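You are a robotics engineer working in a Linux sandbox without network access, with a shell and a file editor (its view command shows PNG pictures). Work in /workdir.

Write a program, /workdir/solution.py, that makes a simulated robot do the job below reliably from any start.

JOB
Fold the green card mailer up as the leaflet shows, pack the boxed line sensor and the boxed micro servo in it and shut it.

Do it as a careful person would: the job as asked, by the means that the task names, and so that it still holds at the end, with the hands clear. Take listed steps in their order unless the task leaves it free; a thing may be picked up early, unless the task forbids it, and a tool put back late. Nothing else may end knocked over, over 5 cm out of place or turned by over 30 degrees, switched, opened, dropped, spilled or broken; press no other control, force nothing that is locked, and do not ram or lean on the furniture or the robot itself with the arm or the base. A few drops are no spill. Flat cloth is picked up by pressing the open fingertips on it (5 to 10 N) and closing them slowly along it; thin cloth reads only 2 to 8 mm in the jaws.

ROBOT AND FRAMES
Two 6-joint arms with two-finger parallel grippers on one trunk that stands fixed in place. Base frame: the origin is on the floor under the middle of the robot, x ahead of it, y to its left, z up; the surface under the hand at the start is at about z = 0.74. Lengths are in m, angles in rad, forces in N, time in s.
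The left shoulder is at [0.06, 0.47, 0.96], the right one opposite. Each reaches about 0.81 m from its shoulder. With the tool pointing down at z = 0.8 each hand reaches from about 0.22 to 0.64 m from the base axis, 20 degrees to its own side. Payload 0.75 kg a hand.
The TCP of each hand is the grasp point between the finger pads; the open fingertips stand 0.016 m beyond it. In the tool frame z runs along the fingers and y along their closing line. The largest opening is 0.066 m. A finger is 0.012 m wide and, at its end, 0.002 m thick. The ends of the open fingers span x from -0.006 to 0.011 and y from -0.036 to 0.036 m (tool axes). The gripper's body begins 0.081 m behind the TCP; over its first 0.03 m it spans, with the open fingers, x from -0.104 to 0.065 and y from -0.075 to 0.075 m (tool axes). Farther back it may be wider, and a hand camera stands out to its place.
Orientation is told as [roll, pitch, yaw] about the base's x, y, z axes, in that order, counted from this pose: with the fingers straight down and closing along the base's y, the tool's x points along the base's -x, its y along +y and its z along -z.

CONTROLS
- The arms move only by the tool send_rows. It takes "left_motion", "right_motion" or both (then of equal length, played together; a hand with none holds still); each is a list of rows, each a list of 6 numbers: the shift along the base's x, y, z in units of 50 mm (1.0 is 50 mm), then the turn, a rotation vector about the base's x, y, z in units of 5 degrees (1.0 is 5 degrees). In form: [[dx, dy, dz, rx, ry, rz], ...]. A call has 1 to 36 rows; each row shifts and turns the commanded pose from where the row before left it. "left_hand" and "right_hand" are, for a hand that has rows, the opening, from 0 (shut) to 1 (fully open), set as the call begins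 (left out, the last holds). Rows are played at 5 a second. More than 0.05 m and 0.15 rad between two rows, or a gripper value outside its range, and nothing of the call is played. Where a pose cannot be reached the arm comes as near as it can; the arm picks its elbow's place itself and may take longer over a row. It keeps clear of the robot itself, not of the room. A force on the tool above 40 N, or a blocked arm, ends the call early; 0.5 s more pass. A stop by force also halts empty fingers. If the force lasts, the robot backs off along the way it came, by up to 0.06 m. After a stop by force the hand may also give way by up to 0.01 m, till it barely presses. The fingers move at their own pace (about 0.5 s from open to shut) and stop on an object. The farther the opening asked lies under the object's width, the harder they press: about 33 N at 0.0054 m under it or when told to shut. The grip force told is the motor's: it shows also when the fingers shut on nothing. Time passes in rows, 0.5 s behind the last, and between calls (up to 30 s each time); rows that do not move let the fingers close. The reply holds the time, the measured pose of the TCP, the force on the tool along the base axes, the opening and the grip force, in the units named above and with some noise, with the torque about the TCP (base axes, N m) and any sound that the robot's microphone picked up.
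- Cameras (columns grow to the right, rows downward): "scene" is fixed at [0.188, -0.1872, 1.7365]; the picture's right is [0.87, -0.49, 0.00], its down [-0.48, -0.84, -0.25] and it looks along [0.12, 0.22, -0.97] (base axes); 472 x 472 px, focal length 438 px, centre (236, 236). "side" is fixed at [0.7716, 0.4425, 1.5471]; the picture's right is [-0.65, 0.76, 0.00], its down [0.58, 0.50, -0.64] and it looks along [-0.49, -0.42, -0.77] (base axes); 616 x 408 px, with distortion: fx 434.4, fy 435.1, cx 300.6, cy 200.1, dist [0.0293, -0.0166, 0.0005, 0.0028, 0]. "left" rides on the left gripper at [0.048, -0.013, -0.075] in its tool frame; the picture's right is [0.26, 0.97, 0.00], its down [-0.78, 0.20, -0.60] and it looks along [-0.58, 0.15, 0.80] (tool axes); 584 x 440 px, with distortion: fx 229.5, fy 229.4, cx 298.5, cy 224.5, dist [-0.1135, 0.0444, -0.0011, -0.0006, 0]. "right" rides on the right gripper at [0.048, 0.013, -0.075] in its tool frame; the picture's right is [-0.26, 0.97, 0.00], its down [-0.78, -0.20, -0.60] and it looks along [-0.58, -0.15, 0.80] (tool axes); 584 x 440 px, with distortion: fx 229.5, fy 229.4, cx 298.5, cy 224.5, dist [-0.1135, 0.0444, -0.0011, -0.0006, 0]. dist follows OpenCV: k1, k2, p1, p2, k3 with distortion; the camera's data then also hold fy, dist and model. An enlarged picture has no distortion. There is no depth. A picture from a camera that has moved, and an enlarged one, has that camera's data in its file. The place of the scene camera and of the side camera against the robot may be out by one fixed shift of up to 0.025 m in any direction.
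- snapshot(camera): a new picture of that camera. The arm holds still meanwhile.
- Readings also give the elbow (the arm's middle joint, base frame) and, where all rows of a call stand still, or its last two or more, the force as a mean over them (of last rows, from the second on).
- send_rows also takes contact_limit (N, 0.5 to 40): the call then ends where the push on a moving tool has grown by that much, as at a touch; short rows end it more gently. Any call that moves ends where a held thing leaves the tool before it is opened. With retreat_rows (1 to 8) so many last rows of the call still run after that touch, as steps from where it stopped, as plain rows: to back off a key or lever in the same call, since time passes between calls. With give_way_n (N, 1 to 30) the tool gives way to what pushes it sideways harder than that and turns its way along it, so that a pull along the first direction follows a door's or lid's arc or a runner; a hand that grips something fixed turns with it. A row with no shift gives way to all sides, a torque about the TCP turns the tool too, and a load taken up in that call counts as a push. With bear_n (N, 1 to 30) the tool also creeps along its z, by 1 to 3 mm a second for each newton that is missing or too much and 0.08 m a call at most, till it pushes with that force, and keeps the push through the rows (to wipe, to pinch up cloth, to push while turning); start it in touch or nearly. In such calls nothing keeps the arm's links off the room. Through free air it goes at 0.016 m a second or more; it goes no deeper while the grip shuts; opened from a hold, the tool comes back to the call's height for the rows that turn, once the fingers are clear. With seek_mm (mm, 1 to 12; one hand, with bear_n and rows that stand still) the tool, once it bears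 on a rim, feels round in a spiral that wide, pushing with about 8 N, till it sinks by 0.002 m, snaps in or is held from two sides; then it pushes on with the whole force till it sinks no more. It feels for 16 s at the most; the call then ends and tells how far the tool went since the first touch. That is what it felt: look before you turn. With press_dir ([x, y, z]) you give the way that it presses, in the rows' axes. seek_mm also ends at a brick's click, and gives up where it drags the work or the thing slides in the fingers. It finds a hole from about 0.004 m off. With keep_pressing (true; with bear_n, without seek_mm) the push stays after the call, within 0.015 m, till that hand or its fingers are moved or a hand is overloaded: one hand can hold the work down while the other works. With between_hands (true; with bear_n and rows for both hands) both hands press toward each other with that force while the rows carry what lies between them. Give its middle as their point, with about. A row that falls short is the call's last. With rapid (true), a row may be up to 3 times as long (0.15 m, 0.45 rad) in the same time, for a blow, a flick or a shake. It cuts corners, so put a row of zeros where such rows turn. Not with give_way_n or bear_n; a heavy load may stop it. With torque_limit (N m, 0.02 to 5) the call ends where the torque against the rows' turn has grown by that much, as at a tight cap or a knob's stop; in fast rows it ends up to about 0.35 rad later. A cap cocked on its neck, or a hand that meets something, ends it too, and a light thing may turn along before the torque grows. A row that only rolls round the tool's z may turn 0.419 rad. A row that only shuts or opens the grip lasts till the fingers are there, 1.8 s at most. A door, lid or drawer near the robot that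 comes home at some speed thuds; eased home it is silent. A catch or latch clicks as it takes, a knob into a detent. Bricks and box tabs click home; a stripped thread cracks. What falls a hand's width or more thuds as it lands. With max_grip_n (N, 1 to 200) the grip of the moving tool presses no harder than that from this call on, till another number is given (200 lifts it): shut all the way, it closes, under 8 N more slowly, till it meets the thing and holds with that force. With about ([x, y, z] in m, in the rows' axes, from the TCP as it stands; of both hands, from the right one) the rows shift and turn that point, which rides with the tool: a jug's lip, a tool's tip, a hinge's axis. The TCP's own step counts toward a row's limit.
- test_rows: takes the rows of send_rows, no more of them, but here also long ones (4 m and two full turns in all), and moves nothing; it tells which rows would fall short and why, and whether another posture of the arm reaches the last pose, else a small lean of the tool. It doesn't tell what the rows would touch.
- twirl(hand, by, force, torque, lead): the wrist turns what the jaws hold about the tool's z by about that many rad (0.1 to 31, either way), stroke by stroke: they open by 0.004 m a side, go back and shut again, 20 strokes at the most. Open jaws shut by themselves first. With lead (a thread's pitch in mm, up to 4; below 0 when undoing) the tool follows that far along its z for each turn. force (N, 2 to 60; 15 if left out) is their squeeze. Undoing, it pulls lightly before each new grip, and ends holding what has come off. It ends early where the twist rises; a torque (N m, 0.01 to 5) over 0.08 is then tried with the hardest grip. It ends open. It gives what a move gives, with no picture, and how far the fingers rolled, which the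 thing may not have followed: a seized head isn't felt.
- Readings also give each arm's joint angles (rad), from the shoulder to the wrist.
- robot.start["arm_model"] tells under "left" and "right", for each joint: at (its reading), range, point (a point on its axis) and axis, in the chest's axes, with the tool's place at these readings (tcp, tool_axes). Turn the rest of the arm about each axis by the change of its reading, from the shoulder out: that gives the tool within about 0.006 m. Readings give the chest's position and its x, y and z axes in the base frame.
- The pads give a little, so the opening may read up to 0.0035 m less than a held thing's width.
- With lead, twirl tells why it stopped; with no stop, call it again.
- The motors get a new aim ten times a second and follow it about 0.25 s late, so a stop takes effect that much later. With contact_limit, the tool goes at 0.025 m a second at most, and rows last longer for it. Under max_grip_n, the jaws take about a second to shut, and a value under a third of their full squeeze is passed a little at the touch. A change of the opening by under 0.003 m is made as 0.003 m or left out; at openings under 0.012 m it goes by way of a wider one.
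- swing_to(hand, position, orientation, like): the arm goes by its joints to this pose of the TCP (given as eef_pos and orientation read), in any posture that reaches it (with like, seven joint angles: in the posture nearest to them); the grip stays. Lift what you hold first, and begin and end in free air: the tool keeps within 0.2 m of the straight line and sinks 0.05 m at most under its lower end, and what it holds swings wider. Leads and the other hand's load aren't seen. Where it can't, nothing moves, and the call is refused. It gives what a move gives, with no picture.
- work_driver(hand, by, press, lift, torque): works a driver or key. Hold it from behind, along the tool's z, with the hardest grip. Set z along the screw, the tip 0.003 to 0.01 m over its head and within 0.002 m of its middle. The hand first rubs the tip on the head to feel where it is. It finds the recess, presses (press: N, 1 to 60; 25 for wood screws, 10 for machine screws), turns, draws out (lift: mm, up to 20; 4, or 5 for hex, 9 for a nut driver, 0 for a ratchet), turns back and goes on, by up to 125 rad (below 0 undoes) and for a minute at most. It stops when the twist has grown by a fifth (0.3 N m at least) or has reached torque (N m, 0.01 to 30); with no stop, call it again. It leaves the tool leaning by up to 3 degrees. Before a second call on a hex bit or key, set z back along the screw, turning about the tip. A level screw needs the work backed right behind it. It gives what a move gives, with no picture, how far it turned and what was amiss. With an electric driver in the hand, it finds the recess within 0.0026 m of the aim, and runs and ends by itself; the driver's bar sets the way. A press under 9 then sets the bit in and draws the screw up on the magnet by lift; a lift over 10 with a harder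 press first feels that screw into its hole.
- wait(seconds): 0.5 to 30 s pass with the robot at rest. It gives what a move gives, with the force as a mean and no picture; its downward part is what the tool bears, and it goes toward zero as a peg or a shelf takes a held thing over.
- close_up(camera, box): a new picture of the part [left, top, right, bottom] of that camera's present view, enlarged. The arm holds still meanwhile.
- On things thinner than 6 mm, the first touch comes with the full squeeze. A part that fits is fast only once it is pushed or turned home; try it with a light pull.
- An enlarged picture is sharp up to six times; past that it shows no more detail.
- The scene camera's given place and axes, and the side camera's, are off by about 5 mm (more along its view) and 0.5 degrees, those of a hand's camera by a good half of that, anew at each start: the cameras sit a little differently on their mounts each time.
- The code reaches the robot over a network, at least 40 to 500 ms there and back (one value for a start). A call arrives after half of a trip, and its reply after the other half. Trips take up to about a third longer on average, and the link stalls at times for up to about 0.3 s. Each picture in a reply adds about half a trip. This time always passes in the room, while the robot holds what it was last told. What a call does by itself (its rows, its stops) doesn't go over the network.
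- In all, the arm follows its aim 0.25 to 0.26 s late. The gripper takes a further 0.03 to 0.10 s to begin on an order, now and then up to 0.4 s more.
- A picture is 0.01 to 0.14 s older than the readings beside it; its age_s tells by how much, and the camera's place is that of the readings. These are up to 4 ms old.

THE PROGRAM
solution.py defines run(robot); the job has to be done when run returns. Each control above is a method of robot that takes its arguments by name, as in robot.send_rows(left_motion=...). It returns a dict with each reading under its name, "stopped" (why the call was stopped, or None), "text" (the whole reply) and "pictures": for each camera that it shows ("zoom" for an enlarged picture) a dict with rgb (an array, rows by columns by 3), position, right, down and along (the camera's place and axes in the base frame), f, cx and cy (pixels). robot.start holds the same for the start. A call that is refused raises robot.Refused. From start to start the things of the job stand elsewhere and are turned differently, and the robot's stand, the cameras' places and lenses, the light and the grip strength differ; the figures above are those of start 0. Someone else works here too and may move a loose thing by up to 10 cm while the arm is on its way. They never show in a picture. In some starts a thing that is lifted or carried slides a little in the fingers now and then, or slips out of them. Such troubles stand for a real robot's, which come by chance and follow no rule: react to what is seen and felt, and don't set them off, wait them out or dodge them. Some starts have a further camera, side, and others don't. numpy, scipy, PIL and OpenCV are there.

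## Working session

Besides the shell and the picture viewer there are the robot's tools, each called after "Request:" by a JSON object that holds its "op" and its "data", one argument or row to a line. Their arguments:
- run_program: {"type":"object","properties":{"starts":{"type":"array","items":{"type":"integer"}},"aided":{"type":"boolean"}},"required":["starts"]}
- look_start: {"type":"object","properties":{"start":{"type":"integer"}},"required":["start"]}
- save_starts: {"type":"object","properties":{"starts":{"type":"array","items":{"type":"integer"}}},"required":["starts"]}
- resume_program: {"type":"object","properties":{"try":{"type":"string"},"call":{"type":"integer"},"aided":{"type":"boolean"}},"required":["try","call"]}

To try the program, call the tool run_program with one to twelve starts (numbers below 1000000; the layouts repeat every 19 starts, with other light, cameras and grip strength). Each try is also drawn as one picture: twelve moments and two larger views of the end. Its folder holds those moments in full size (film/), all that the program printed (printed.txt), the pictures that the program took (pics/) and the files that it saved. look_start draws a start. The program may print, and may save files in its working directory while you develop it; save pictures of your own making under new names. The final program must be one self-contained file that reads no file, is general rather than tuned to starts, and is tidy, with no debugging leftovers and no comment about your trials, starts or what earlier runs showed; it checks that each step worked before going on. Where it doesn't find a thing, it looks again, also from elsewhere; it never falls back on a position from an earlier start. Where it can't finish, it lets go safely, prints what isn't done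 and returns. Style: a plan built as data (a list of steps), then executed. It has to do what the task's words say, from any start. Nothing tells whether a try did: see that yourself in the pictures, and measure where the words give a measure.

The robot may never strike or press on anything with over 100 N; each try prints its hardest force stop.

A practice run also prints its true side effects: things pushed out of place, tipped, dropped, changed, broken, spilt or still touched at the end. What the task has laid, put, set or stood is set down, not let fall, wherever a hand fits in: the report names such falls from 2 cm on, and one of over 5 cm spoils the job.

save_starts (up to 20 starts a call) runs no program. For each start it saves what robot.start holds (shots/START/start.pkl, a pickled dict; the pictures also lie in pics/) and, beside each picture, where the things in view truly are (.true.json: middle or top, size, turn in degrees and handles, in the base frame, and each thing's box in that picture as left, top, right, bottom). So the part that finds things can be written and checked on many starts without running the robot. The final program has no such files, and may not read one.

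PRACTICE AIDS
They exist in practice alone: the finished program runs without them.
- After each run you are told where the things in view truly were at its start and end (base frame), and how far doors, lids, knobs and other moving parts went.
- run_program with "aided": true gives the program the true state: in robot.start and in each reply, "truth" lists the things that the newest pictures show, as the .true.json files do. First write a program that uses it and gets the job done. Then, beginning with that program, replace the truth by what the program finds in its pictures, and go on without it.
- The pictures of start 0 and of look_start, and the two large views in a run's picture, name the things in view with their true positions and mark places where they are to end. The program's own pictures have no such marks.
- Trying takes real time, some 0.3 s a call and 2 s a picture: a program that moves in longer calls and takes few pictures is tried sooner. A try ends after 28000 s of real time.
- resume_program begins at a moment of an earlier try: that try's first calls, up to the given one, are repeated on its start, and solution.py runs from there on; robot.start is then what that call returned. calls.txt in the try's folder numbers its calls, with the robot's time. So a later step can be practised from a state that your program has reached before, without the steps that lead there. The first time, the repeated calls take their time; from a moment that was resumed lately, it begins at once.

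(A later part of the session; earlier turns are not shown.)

```bash
cd /workdir; grep -n "not between the fingers" -B45 -A25 solution.py | sed -n 1,140p
```

```text
1067-    def beside(out, up, push=(0, 0, 0)):
1068-        return pad(edge + out * V + up * Z, axes, 1, FULL_GAP, push)
1069-
1070-    def rolled(angle, squeeze, dip=0):
1071-        point, direction = on_arc(hinge, V, angle, length - 0.6 * dip, 1.2 if start < 8 else 4)
1072-        return pad(point, leaning(-dip, 14, 90), 1, FULL_GAP, -squeeze * direction)
1073-
1074-    site.approach([beside(3, 87)], [((174, -45, 80), on_lid)], FULL_GAP, 0)
1075-    site.move(100, [beside(3, 15)], [((174, -45, 18), on_lid)], trim=True, rest=1)
1076-    site.move(100, [beside(3, 7)], [((174, -45, 10), on_lid)], trim=True, rest=1)
1077-    site.move(30, [beside(3, 0, -4 * Z * (start < 8))], pin(174, -45, on_lid, 24), rest=1)
1078-    braced = ((174, -45, 5), on_lid, (0, force / 2, -24))
1079-    site.move(20, [beside(0, 0, -force * outward - 2 * Z)], [braced], rest=1)
1080-    lift = [rolled(angle, force) for angle in range(10, 51, 10) if angle > start]
1081-    site.move(40, lift + [rolled(62, 7, 3), rolled(75, 4, 6), rolled(90, 2, 8), rolled(104, 0.5, 10)],
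1082-              [braced] * len(lift) + pin(174, -45, on_lid, 20)[1:], rest=1)
1083-    site.move(100, [pad((174, 100, 58), axes, 1, FULL_GAP), pad((160, 130, 66), axes, 1, FULL_GAP),
1084-                    ((130, 180, 110), axes)],
1085-              [((174, -45, 8), on_lid), ((174, -45, 50), on_lid), ((150, -90, 90), on_lid)])
1086-
1087-
1088-def on_wing(front, back, wing, slew=0, depth=28):
1089-    """The hand on the wing, with the blank turned up about the front crease and the lid about the back crease."""
1090-    point, axes = on_panel('left wing', {'back': back, 'left wing': wing}, (180, 81.85 + depth, 0),
1091-                           turn(Z, -slew) @ frame(-V, Z))
1092-    tilt = turn(V, -front)
1093-    return Waypoint(FRONT_HINGE + tilt @ (point - FRONT_HINGE), tilt @ axes)
1094-
1095-
1096-def cranking(hinge, front, back, wing, slew, pull, drive):
1097-    tip, axes, _ = on_wing(front, back, wing, slew)
1098-    outward = unit((tip - hinge) * (1, 0, 1))
1099-    return Waypoint(tip, axes, pull * outward + drive * np.cross(outward, V))
1100-
1101-
1102-def crease_walls(site):
1103-    """With the wing as a handle, crank the blank about the front crease and then about the back crease."""
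1104-    wing, on_front, on_base = min(44, site.bend('wing')), leaning(0, -40, 180), leaning(-28, -14, 180)
1105-    front, back = partial(cranking, FRONT_HINGE), partial(cranking, BACK_HINGE, 0)
1106-    far = on_wing(0, 0, wing, 0, 90)
1107-    site.approach([far._replace(tip=far.tip + 20 * Z)], [((-76, -60, 110), on_front), ((-76, 0, 45), on_front)], 27, 0)
1108-    site.move(150, [on_wing(0, 0, wing, 0, 66)], [((-76, 0, 14), on_front)], trim=True, rest=1)
1109-    site.move(60, [on_wing(0, 0, wing)], pin(-76, 0, on_front, 17), rest=1)
1110-    site.move(100, [on_wing(0, 0, wing)], gap=0, rest=3)
1111-    if not 0.5 < site.arm.gap < 5:
1112:        raise Setback('the wing is not between the fingers')
1113-    site.move(100, sweep(front, (0, 0, wing, 0, 0, 0), (25, 12, 25, 0, 2, 1)))
1114-    site.move(150, sweep(front, (25, 12, 25, 0, 2, 1), (70, 10, 15, 0, 3, 1)), rest=2)
1115-    site.move(150, sweep(front, (70, 10, 15, 0, 3, 1), (30, 8, 25, 0, 0, 0)))
1116-    site.move(100, [on_wing(30, 8, 25)] * 2 + sweep(on_wing, (30, 8, 25), (0, 8, 30), 3),
1117-              [((-76, 0, 8), on_front), ((-76, -15, 50), on_front), ((-50, -30, 60), leaning(-8, -8, 180)),
1118-               ((-18, -40, 50), on_base), ((-18, -40, 14), on_base)], rest=1)
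1119-    site.move(50, hold=pin(-18, -40, on_base, 24), rest=1)
1120-    site.move(100, sweep(back, (8, 30, 0, 0, 0), (28, 25, 4, 3, 1.5), 2)
1121-              + sweep(back, (28, 25, 4, 3, 1.5), (55, 18, 10, 3, 1), 3))
1122-    site.move(100, sweep(back, (55, 18, 10, 3, 1), (110, 10, 24, 2, 1.2), 5), rest=1)
1123-    site.move(100, sweep(back, (110, 10, 24, 2, 1.2), (110, -20, 24, 2, 1.2), 3), rest=1)  # straightens the wing again
1124-    site.rig.wait(3)
1125-    site.move(120, sweep(back, (110, -20, 24, 2, 1.2), (95, 3, 20, 1, 0.5), 2)
1126-              + sweep(back, (95, 3, 20, 1, 0.5), (60, 3, 15, 0, 0)))
1127-    site.move(100, [on_wing(0, 60, 3, 15)], gap=33, rest=2)
1128-    site.move(150, [on_wing(0, 60, 3, 15, 80), on_wing(0, 60, 3, 15, 120)],
1129-              [((-18, -40, 10), on_base), ((-25, -70, 70), on_base)])
1130-
1131-
1132-def behind_lid(angle, radius, v, rise, lean, twist):
1133-    """Shut fingers that reach in from the side and lie against the outside of the back wall or the lid."""
1134-    up = on_arc(0, U, angle - twist, 0)[1]
1135-    out = np.cross(V, up)
1136-    (c, s), (c2, s2) = cos_sin(rise), cos_sin(lean)
1137-    point = on_arc(BACK_HINGE + v * V, U, angle, radius, 3)[0]
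--
1313-    site.move(100, [((-18, 108, 100), leaning(-14, 8, 270)), ((-20, 170, 150), leaning(-14, 8, 280))])
1314-    site.move(150, hold=[((0, -40, 8), ON_FLOOR), ((-14, -45, 100), ON_FLOOR), ((-25, -110, 160), ON_FLOOR)])
1315-
1316-
1317-def seat_tabs(site):
1318-    """Press on top of the double wall until its two tabs click into the base."""
1319-    axes = leaning(-14, 6, 0)
1320-    site.approach([((-12, 110, 110), axes)], gap=0)
1321-    site.move(100, [((-2, 86, 72), axes)], trim=True, rest=1)
1322-    site.move(30, [((0, 86, 62), axes), ((0, 86, 62), axes, -(18 + 2 * site.attempt) * Z)], rest=2)
1323-    site.move(100, [((0, 86, 66), axes), ((-15, 110, 120), axes)])
1324-
1325-
1326-def grasp_axes(hand, pose):
1327-    """Closing across the part, whichever way round is easier on the wrist."""
1328-    def strain(axes):
1329-        joints = joints_for(hand, np.r_[pose[:2], 90], axes)
1330-        return np.inf if joints is None else abs(joints[5] + 0.9)
1331-
1332-    return min((turn(Z, pose[2] + half) @ INTO_TRAY for half in (0, 180)), key=strain)
1333-
1334-
1335-def pick_up(job, part):
1336-    """Find a part, look at it again from close by, and grip it. Returns the hand and the part's pose."""
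1337-    rig, pose = job.rig, job.locate(part)
1338-    hand = 'left' if pose[1] > 0 else 'right'
1339-    for _ in range(3):
1340-        axes = grasp_axes(hand, pose)
1341-        rig.move({hand: [(np.r_[pose[:2], 75] + 62 * axes[:, 0], axes)]}, 220, {hand: FULL_GAP}, rest=1, by_joints=True)
1342-        guess, pose = pose, find_part(rig.look(hand), part, pose, 110, part in job.tumbled)
1343-        if pose is None:
1344-            raise Setback(f'the {part.name} is no longer there')
1345-        if np.linalg.norm((pose - guess)[:2]) < 15:
1346-            break
1347-    job.parts[part], axes = pose, grasp_axes(hand, pose)
1348-    grip(job, hand, part, np.r_[pose[:2], 0], axes)
1349-    return hand, pose
1350-
1351-
1352-def grip(job, hand, part, point, axes):
1353-    rig, widths = job.rig, np.array(part.size[1:] if part in job.tumbled else part.size[1])
1354-    rig.move({hand: [(point + 60 * Z, axes), (point + 30 * Z, axes)]}, 120, trim=True, rest=1)
1355-    rig.move({hand: [(point + 6 * Z, axes)]}, 50, rest=1)
1356-    rig.move({hand: [(point + 6 * Z, axes)]}, 50, {hand: 0}, rest=5, max_grip_n=25)
1357-    if np.abs(rig.arms[hand].gap - widths + 1).min() > 3.5:
1358:        raise Setback(f'the {part.name} is not between the fingers')
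1359-    job.load = Load(part, hand, rig.arms[hand].gap, point, axes)
1360-
1361-
1362-def put_down(job, point, axes):
1363-    rig, hand, gap = job.rig, job.load.hand, job.load.gap
1364-    rig.move({hand: [(point + 8 * Z, axes, -Z)]}, 60, rest=2, carrying=True)
1365-    job.load = None
1366-    rig.move({hand: [(point + 9 * Z, axes)]}, 60, {hand: gap + 11}, rest=2, max_grip_n=FULL_GRIP)
1367-    rig.move({hand: [(point + 45 * Z, axes)]}, 120)
1368-
1369-
1370-def put_back(job):
1371-    """After a setback on the way: return a part that is still held to where it was taken from."""
1372-    part, hand, gap, origin, axes = job.load
1373-    job.tumbled.add(part)
1374-    job.rig.wait(1)
1375-    if job.rig.arms[hand].gap > gap - 4:
1376-        tip, held = job.rig.arms[hand].pose()
1377-        way = [(np.r_[tip[:2], 100], held), (origin + 100 * Z, axes), (origin + 30 * Z, axes)]
1378-        job.rig.move({hand: way}, 80, carrying=True)
1379-        put_down(job, origin - 2 * Z, axes)
1380-    job.load = None
```

```bash
cd /workdir; for s in 137 138 140; do echo "== $s"; grep -n "max_grip_n" runs/073_start$s/calls.txt | cut -c1-330 | head -8; done; echo; head -3 runs/074_start147/calls.txt | cut -c1-400; grep -n -i "stop" runs/074_start147/calls.txt | cut -c1-400 | head; ls runs/074_start147/film
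```

```text
== 137
== 138
== 140

1 3.7 s send_rows
2 3.9 s close_up
3 4.5 s close_up
00_0s.png
01_45s.png
02_70s.png
03_108s.png
04_164s.png
05_236s.png
06_300s.png
07_429s.png
08_600s.png
09_788s.png
10_874s.png
11_970s.png
```

View /workdir/runs/074_start147/film.png

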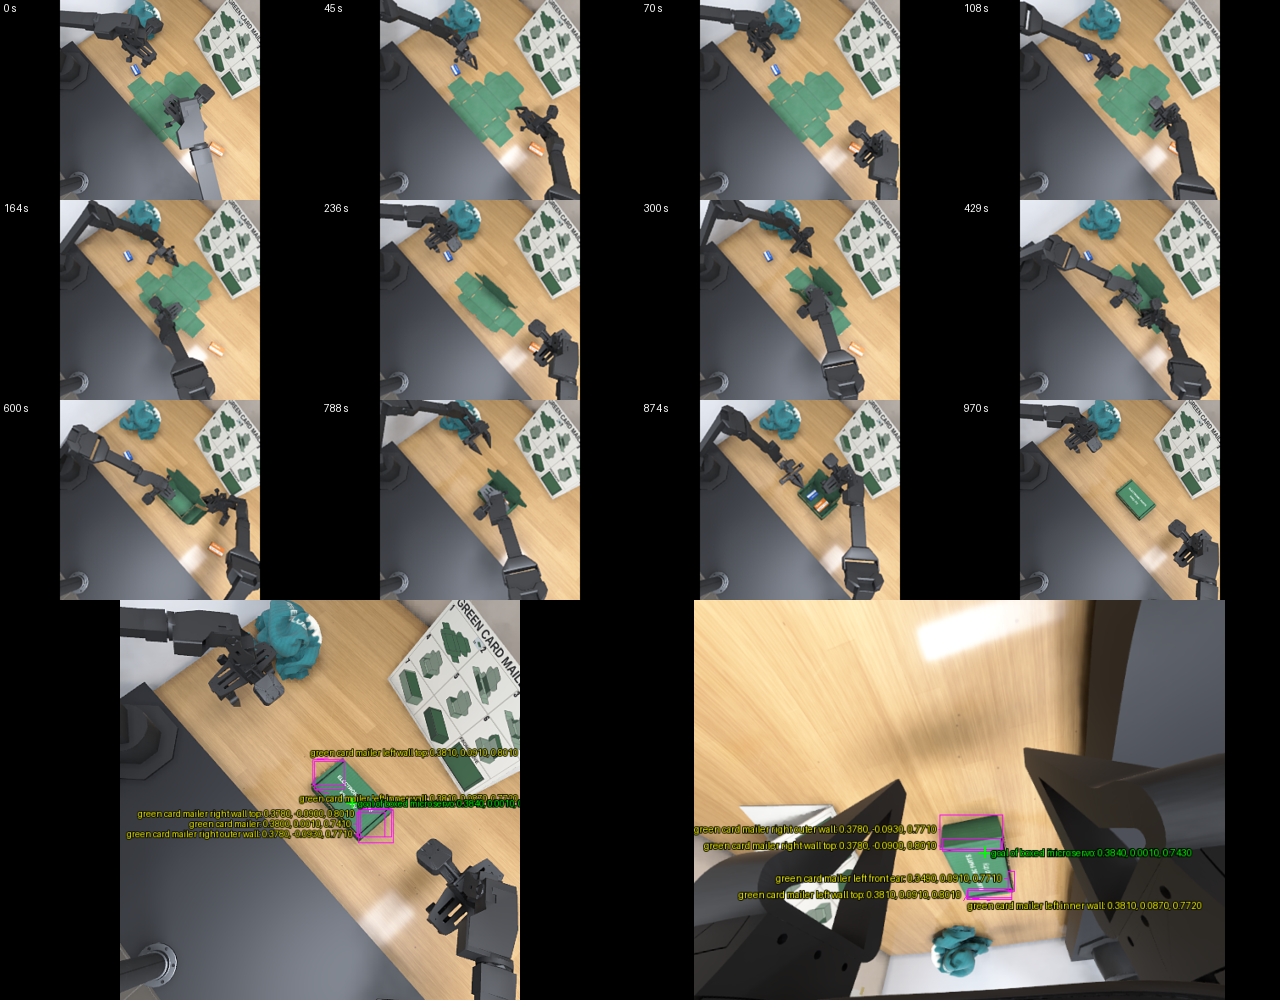

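View /workdir/runs/074_start145/film.png

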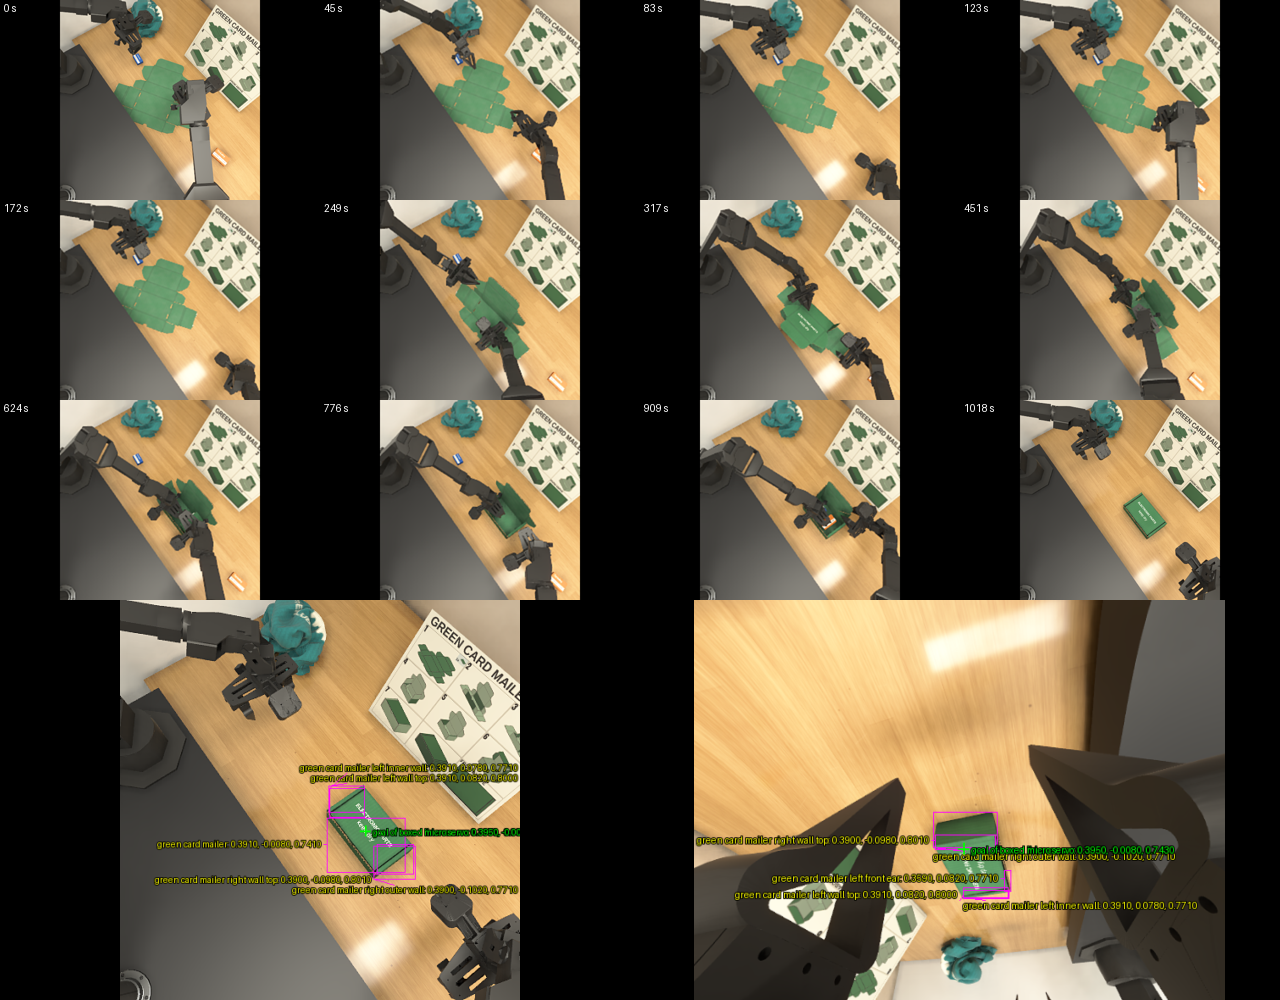

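```bash
cd /workdir; cat > /tmp/mont.py <<'E'
import glob, numpy as np
from PIL import Image, ImageDraw
runs = sorted(glob.glob('runs/073_start1*')) + sorted(glob.glob('runs/074_start1*'))
W=256
out = Image.new('RGB',(5*W,4*W))
for i,r in enumerate(runs):
    f = sorted(glob.glob(r+'/film/*.png'))[-1]
    im = Image.open(f).convert('RGB')
    a = np.asarray(im).astype(int)
    import cv2
    m = ((a[...,1]>a[...,0]+12)&(a[...,1]>a[...,2]+8)).astype(np.uint8)
    m = cv2.morphologyEx(m, cv2.MORPH_CLOSE, np.ones((7,7),np.uint8))
    n,l,st,c = cv2.connectedComponentsWithStats(m)
    k = 1+np.argmax(st[1:,4]); cx,cy = c[k]
    h = int(0.17*im.size[1])
    t = im.crop((int(cx-h),int(cy-h),int(cx+h),int(cy+h))).resize((W,W),Image.LANCZOS)
    ImageDraw.Draw(t).text((4,4),r[-3:],fill=(255,0,0))
    out.paste(t,((i%5)*W,(i//5)*W))
out.save('/tmp/ends19.png')
E
python3 /tmp/mont.py; for s in 137 138 140; do echo == $s; ls runs/073_start$s/pics | grep png | tail -50 | tr '\n' ' '; echo; done; sed -n 1,5p runs/073_start137/pics/002_zoom.json | cut -c1-600
```

```text
== 137
276_zoom.png 277_zoom.png 278_zoom.png 281_zoom.png 310_zoom.png 311_zoom.png 312_zoom.png 314_zoom.png 343_zoom.png 344_zoom.png 345_zoom.png 347_zoom.png 349_zoom.png 362_zoom.png 363_zoom.png 364_zoom.png 366_zoom.png 368_zoom.png 375_zoom.png 376_zoom.png 377_zoom.png 380_zoom.png 390_zoom.png 391_zoom.png 392_zoom.png 394_zoom.png 396_zoom.png 409_zoom.png 410_zoom.png 411_zoom.png 413_zoom.png 426_zoom.png 427_zoom.png 428_zoom.png 430_zoom.png 443_zoom.png 444_zoom.png 445_zoom.png 447_zoom.png 463_zoom.png 464_zoom.png 465_zoom.png 467_zoom.png 481_zoom.png 482_zoom.png 483_zoom.png 485_zoom.png 491_zoom.png 492_zoom.png 493_zoom.png 
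== 138
254_zoom.png 264_zoom.png 265_zoom.png 266_zoom.png 269_zoom.png 279_zoom.png 280_zoom.png 281_zoom.png 283_zoom.png 300_zoom.png 301_zoom.png 302_zoom.png 305_zoom.png 322_zoom.png 323_zoom.png 324_zoom.png 326_zoom.png 355_zoom.png 356_zoom.png 357_zoom.png 359_zoom.png 388_zoom.png 389_zoom.png 390_zoom.png 392_zoom.png 394_zoom.png 407_zoom.png 408_zoom.png 409_zoom.png 411_zoom.png 413_zoom.png 426_zoom.png 427_zoom.png 428_zoom.png 430_zoom.png 443_zoom.png 444_zoom.png 445_zoom.png 447_zoom.png 460_zoom.png 461_zoom.png 462_zoom.png 464_zoom.png 479_zoom.png 480_zoom.png 481_zoom.png 483_zoom.png 499_zoom.png 500_zoom.png 501_zoom.png 
== 140
258_zoom.png 259_zoom.png 261_zoom.png 278_zoom.png 279_zoom.png 280_zoom.png 282_zoom.png 312_zoom.png 313_zoom.png 314_zoom.png 316_zoom.png 345_zoom.png 346_zoom.png 347_zoom.png 349_zoom.png 351_zoom.png 364_zoom.png 365_zoom.png 366_zoom.png 368_zoom.png 370_zoom.png 383_zoom.png 384_zoom.png 385_zoom.png 387_zoom.png 400_zoom.png 401_zoom.png 402_zoom.png 404_zoom.png 417_zoom.png 418_zoom.png 419_zoom.png 421_zoom.png 422_zoom.png 423_zoom.png 425_zoom.png 426_zoom.png 427_zoom.png 429_zoom.png 445_zoom.png 446_zoom.png 447_zoom.png 449_zoom.png 459_zoom.png 460_zoom.png 461_zoom.png 464_zoom.png 478_zoom.png 479_zoom.png 480_zoom.png 
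{"position": [0.0187, 0.0849, 2.075], "right": [-0.3083, -0.9513, 0.0], "down": [-0.9155, 0.2967, -0.2718], "along": [0.2585, -0.0838, -0.9624], "f": 627.9, "cx": 236.0, "cy": 236.0, "age_s": 0.115}
```

View /tmp/ends19.png

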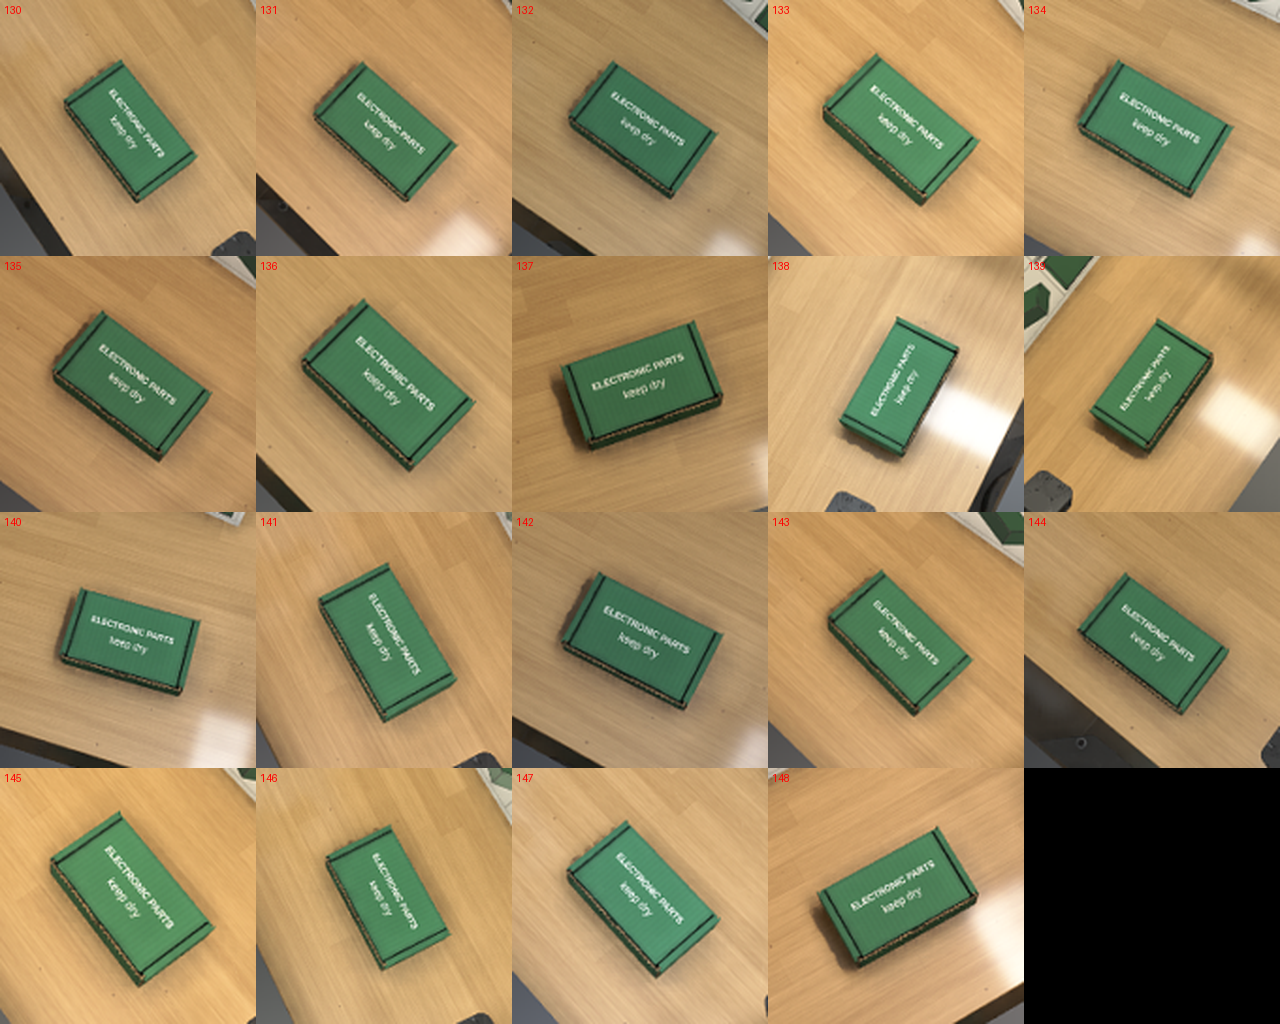

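```bash
cd /workdir; cat > /tmp/mont2.py <<'E'
from PIL import Image, ImageDraw
import glob, json
rows = {137:[343,349,362,368,375,390,396],138:[355,388,394,407,413,426,443],140:[312,345,351,364,370,383,400]}
W=220
out = Image.new('RGB',(7*W,3*W))
for i,(s,ks) in enumerate(rows.items()):
    for j,k in enumerate(ks):
        im = Image.open(f'runs/073_start{s}/pics/{k:03d}_zoom.png').convert('RGB').resize((W,W),Image.LANCZOS)
        ImageDraw.Draw(im).text((4,4),f'{s}:{k}',fill=(255,0,0))
        out.paste(im,(j*W,i*W))
out.save('/tmp/miss.png')
E
python3 /tmp/mont2.py
```

```text
(no output)
```

View /tmp/miss.png

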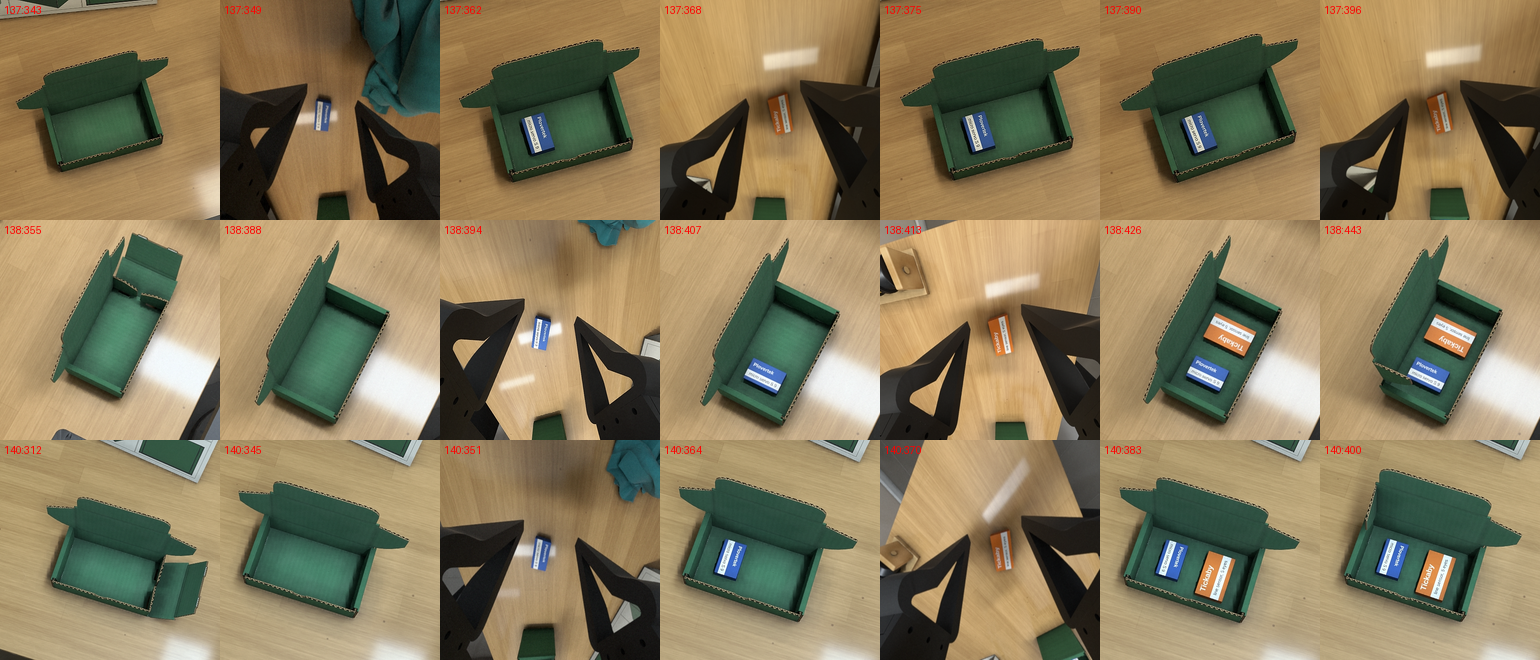

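```bash
cd /workdir; for s in 138 140; do cat runs/073_start$s/printed.txt; done; sed -n 1380,1440p solution.py; sed -n 1590,1819p solution.py
```

```text
Setback while trying to set the boxed line sensor aside: the boxed line sensor is not between the fingers
The mailer is folded, packed and shut.
Setback while trying to set the boxed line sensor aside: the boxed line sensor is not between the fingers
The mailer is folded, packed and shut.
    job.load = None


def let_go(job):
    """Get both hands empty and clear, whatever they were doing."""
    for _ in range(3):
        with suppress(Setback):
            if job.load:
                put_back(job)
            return job.withdraw()
    raise GiveUp('the hands cannot be drawn back')


def set_aside(part, site):
    """Carry a part, just above the bench, out of the way of the flaps and the hands."""
    hand, pose = pick_up(site.job, part)
    axes, place = site.rig.arms[hand].pose()[1], np.array([np.clip(pose[0], 370, 400), 375 * SIGN[hand], 0])
    site.rig.move({hand: [(np.r_[pose[:2], 15], axes), (place + 15 * Z, axes)]}, 100, carrying=True)
    put_down(site.job, place - 3 * Z, axes)
    site.job.locate(part)


def pack(part, site):
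    """Lay a part in its half of the tray, lengthwise from front to back."""
    job, rig = site.job, site.rig
    hand, pose = pick_up(job, part)
    site, v, axes = Site(job, hand, 0), part.berth * SIGN[hand], INTO_TRAY
    gripped = rig.arms[hand].pose()[1]
    rig.move({hand: [(np.r_[pose[:2], 95], gripped)]}, 120, carrying=True)
    site.move(150, [((-15, 160, 100), axes), ((-10, v, 100), axes), ((-2, v, 80), axes)],
              trim=True, rest=1, carrying=True)
    site.move(60, [((-1, v, 40), axes)], carrying=True)
    lay_in_berth(part, site)


def lay_in_berth(part, site):
    v = part.berth * SIGN[site.hand]
    berth = site.place(((-1, v, 0), INTO_TRAY), site.hand)
    put_down(site.job, berth.tip, berth.axes)
    site.move(150, [((-12, v, 100), INTO_TRAY), ((-30, 160, 140), INTO_TRAY)])


def restow(part, site):
    """Move a part that has come to lie askew or in the way to its place in the tray."""
    u, v, yaw = site.job.packed[part] * (1, SIGN[site.hand], SIGN[site.hand])
    axes = leaning(-14, 0, 270 + (yaw + 70) % 180 - 70)
    site.approach([((-30, 160, 140), INTO_TRAY), ((u - 18, v, 100), axes)], gap=part.size[1] + 14)
    spot = site.place(((u, v, 2), axes), site.hand)
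    grip(site.job, site.hand, part, spot.tip, spot.axes)
    site.move(50, [((u, v, 30), axes), ((-1, part.berth * SIGN[site.hand], 30), INTO_TRAY)], carrying=True)
    lay_in_berth(part, site)


def set_wing(site):
    """Push a wing of the upright lid round with one finger, then squeeze it against the lid between both."""
    job, gap, on_floor = site.job, 60, leaning(-14, -14, 270)
    lane = SIGN[site.hand] * job.lane() + 4
    drive = 3 if site.bend('wing') < 45 else 1

    def side_on(slew):
        return turn(Z, slew) @ leaning(0, 54, 0)
        raise Setback('something keeps the lid from going home')
    site.move(80, [((-30, 0, 75), axes), ((-40, 50, 130), axes)])


def drag_blank(job, goal):
    """Slide the blank with the fingertips of both hands pressed on panels that lie flat."""
    spots = [(0, 182)]
    if max(job.fold['back'], job.fold['left wing']) < 15:
        spots += [(40, 135), (85, 110), (165, 70)]
    stages = np.linspace(job.pose, goal, 5)

    def track(hand, spot):
        return np.array([turn(Z, pose[2]) @ (spot[0], SIGN[hand] * spot[1], 5) + (*pose[:2], 0) for pose in stages])

    def comfort(pair):
        left, right = (track(hand, spot) for hand, spot in zip(HANDS, pair))
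        x = np.r_[left[:, 0], right[:, 0]]
        return min(x.min() - 270, 540 - x.max(), (left - right)[:, 1].min() - 190, 50) + 0.1 * (pair[0][1] + pair[1][1])

    pair = max(((a, b) for a in spots for b in spots), key=comfort)
    paths = {}
    for hand, spot in zip(HANDS, pair):
        points, axes = track(hand, spot), mirrored((Z, leaning(-6, 25, 0)), hand).axes
        push = 3 * unit(points[-1] - points[0] + 1e-6) - 7 * Z
        paths[hand] = [Waypoint(point, turn(Z, pose[2] - stages[2][2]) @ axes, push)
                       for point, pose in zip(points, stages)]

    def at(stage, height, push=0 * Z):
        return {hand: [(path[stage].tip + height * Z, path[stage].axes, push)] for hand, path in paths.items()}

    job.rig.move(at(0, 75), 200, dict.fromkeys(HANDS, 0), by_joints=True)
    job.glance()
    job.rig.move(at(0, 9), 100, trim=True, rest=1)
    job.rig.move(at(0, 0), 50)
    job.rig.move(at(0, 0, -7 * Z), 50)
    job.rig.move({hand: path[1:] for hand, path in paths.items()}, 50, rest=2)
    job.pose = np.array(goal, float)
    job.rig.move(at(-1, 3), 50)
    job.rig.move(at(-1, 75), 120)


def carry_tray(job, goal):
    """Slide the tray by its front wall."""
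    overhang = np.clip(20 - on_panel('tuck', job.fold, (271, 0, 0))[0][0], 0, 30)
    site, axes = Site(job, None, 0), leaning(-3.5 - overhang / 3, 14, 0)
    point = on_arc(FRONT_HINGE + 22 * V, -U, job.fold['front'], 25)[0]
    above = [((-60 - overhang, 150, 170), axes), (point + (-8 - overhang / 2, 18, 75), axes)]
    site.approach(above, gap=30)
    site.move(100, [(point + (-4, 10, 45), axes)], trim=True, rest=1)
    site.move(80, [(point, axes)])
    site.move(80, [(point, axes)], gap=0, rest=3)
    stages = np.linspace(job.pose, goal, 4)[1:]
    for job.pose in stages:
        site.move(80, [(point + Z, axes)])
    site.move(80, [(point, axes)], gap=30, rest=2)
    site.move(120, above[::-1])


def straighten_front_wall(site):
    """Folding the ears makes the front wall lean in or out. Gripped, it takes the slant of the fingers."""
    carry_tray(site.job, TRAY.mean(0))


# ---------------------------------------------------------------------------------------------------- the plan

Step = namedtuple('Step', 'name hand action done stand outcomes tries', defaults=[None, [], 3])

# Where the mailer has to lie for both arms to reach: the least and the greatest x, y and yaw.
NEAR = np.array([(330, -6, -1), (358, 24, 10)])
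CRANK = np.array([(340, -15, -2), (368, 30, 10)])
NEARER = np.array([(320, -15, -1), (362, 30, 12)])
AHEAD = np.array([(380, -20, -5), (406, 20, 5)])
TRAY = np.array([(374, -24, -5), (406, 24, 5)])
LID = np.array([(364, -18, -5), (399, 18, 5)])


def bent(crease, least):
    return lambda job: job.fold[crease] >= least


def either(*conditions):
    return lambda job: any(condition(job) for condition in conditions)


def every(*conditions):
    return lambda job: all(condition(job) for condition in conditions)


def locked(side):
    return lambda job: side_rolled(job.fold, side)


def raised(side):
    return every(bent(f'{side} outer', 14), lambda job: job.fold[f'{side} top'] + job.fold[f'{side} inner'] > 12)


def packed(part):
    return lambda job: part in job.packed


def out_of_the_way(part):
    return either(packed(part), lambda job: abs(job.parts.get(part, 0 * Z)[1]) > 315, every(*map(raised, HANDS)))


def lid_within(degrees):
    return lambda job: job.lid_gap() <= degrees


def flap_in(job):
    return tucked_in(job.fold)


def tried(name, times):
    return lambda job: job.tries[name] >= times


def side_wall_steps(side):
    """A wall whose tabs did not click when it was pressed is squeezed anew."""
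    roll, press = f'roll the {side} side wall over', f"click the {side} wall's tabs home"

    def folded(outer, top, inner):
        return {f'{side} outer': outer, f'{side} top': top, f'{side} inner': inner, 'back': 88}

    def clicked(job):
        return job.clicked(side)

    def freshly_rolled(job):
        return side_rolled(job.fold, side) and job.tries[roll] > job.tries[press]

    return [Step(roll, side, roll_side, either(clicked, freshly_rolled), TRAY,
                 [folded(90, 78, 101), folded(52, 48, 62), folded(48, 42, 10)], 5),
            Step(press, side, seat_tabs, clicked, TRAY, [folded(90, 78, 101), folded(52, 48, 62)], 5)]


def packing_steps(part):
    side, move = 'left' if part.berth > 0 else 'right', f'move the {part.name} clear of the flaps'
    stowed = every(packed(part), lambda job: job.stowed(part))
    return [Step(f'pack the {part.name}', side, partial(pack, part), packed(part), TRAY, tries=5),
            Step(move, side, partial(restow, part), either(stowed, tried(move, 3), bent('left wing', 45)), TRAY)]


EARS = [(side, end) for side in HANDS for end in ('back', 'front')]
EARS_BEGUN = either(*[bent(f'{side} {end} ear', 45) for side, end in EARS], *map(locked, HANDS))
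LID_OUTCOMES = [{'lid': 90, 'tuck': 88}, {'lid': 54, 'tuck': 50}, {'lid': 80, 'tuck': 30}]
PLAN = [
    *[Step(f'set the {part.name} aside', 'left', partial(set_aside, part), out_of_the_way(part), tries=4)
      for part in (SENSOR, SERVO)],
    Step('raise a wing', 'left', raise_wing, either(bent('left wing', 37), bent('back', 35)), NEAR,
         [{'left wing': 45}], 6),
    Step('crease the front and back walls', 'left', crease_walls, bent('back', 35), CRANK,
         [{'front': 25, 'back': 54, 'left wing': 5}]),
    Step('stand the back wall up', 'left', set_back_wall,
         either(every(bent('back', 76), tried('stand the back wall up', 1)), bent('front', 60)), NEARER,
         [{'back': 92, 'left back ear': -30, 'right back ear': -30}]),
    Step('stand the front wall up', 'left', set_front_wall, either(bent('front', 86), EARS_BEGUN), AHEAD,
         [{'front': 90, 'left front ear': -14, 'right front ear': -14}], 5),
    *[Step(f'turn the {side} {end} ear in', side, partial(set_ear, end),
           either(bent(f'{side} {end} ear', 79), raised(side)), TRAY, [{f'{side} {end} ear': 90}], 4)
      for side, end in EARS],
    Step('straighten the front wall', None, straighten_front_wall,
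         either(lambda job: 84 <= job.fold['front'] <= 89.5, *map(locked, HANDS),
                tried('straighten the front wall', 3)), None, [{'front': 87}]),
    *[Step(f'raise the {side} side wall', side, raise_side, raised(side), TRAY,
           [{f'{side} outer': outer, f'{side} top': top, f'{side} inner': 2} for outer, top in ((47, 21), (21, 46))], 4)
      for side in HANDS],
    *side_wall_steps('left'),
    *side_wall_steps('right'),
    *packing_steps(SERVO),
    *packing_steps(SENSOR),
    Step('open a half-shut lid again', None, reopen_lid, either(lambda job: job.lid_gap() > 74, flap_in), None,
         [{'lid': 4, 'tuck': 40}, *LID_OUTCOMES], 6),
    *[Step(f'turn the {side} wing in', side, set_wing, either(bent(f'{side} wing', 82), flap_in), TRAY,
           [{f'{side} wing': 89}]) for side in HANDS],
    Step('crease the tuck flap', None, crease_tuck,
         either(bent('tuck', 50), every(bent('tuck', 36), tried('crease the tuck flap', 4))), LID, [{'tuck': 58}], 6),
    Step('shut the lid', None, shut_lid, flap_in, LID, LID_OUTCOMES, 5),
    Step('press the lid home', None, press_lid,
         either(lid_within(7), every(lid_within(10), tried('press the lid home', 2))), None, LID_OUTCOMES),
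]


def square_up(job, stand, strictly):
    """Bring the mailer to where both arms can do the next step. Tells whether it had to be moved."""
    in_place = (abs(job.pose - stand.mean(0)) <= np.ptp(stand, axis=0) * (0.36 if strictly else 0.5)).all()
    if in_place or job.lid_gap() < 70:
        return False
    job.tries['square the mailer up'] += 1
    if job.tries['square the mailer up'] > 20:
        raise GiveUp('the mailer does not stay where it is put')
    (carry_tray if job.fold['front'] > 70 else drag_blank)(job, stand.mean(0))
    return True


def execute(job, plan):
    """Carry out the first step that is not done, look at the result, and so on."""
    while step := next((step for step in plan if not step.done(job)), None):
        outcomes, clicks = [], job.rig.clicks
        try:
            attempt = job.tries[step.name]
            if step.stand is None or not square_up(job, step.stand, strictly=attempt > 0):
                if attempt >= step.tries:
                    raise GiveUp(f'could not {step.name}')
                job.tries[step.name] += 1
                outcomes = step.outcomes
                step.action(Site(job, step.hand, attempt))
        except Setback as reason:
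            print(f'Setback while trying to {step.name}: {reason}')
            let_go(job)
        job.clicks[step.hand] += job.rig.clicks - clicks
        job.survey(*outcomes)
        job.check_contents()


def run(robot):
    job = Job(robot)
    try:
        job.calibrate()
        for part in (SENSOR, SERVO):
            job.locate(part)
        job.survey()
        execute(job, PLAN)
        print('The mailer is folded, packed and shut.')
    except (GiveUp, Setback, robot.Refused) as reason:
        print(f'Stopping: {reason}.')
        print('Not done:', '; '.join(step.name for step in PLAN if not step.done(job)))
        try:
            let_go(job)
            job.to_lookout()
        except (GiveUp, Setback, robot.Refused):
            print('The hands could not be drawn back fully.')
```

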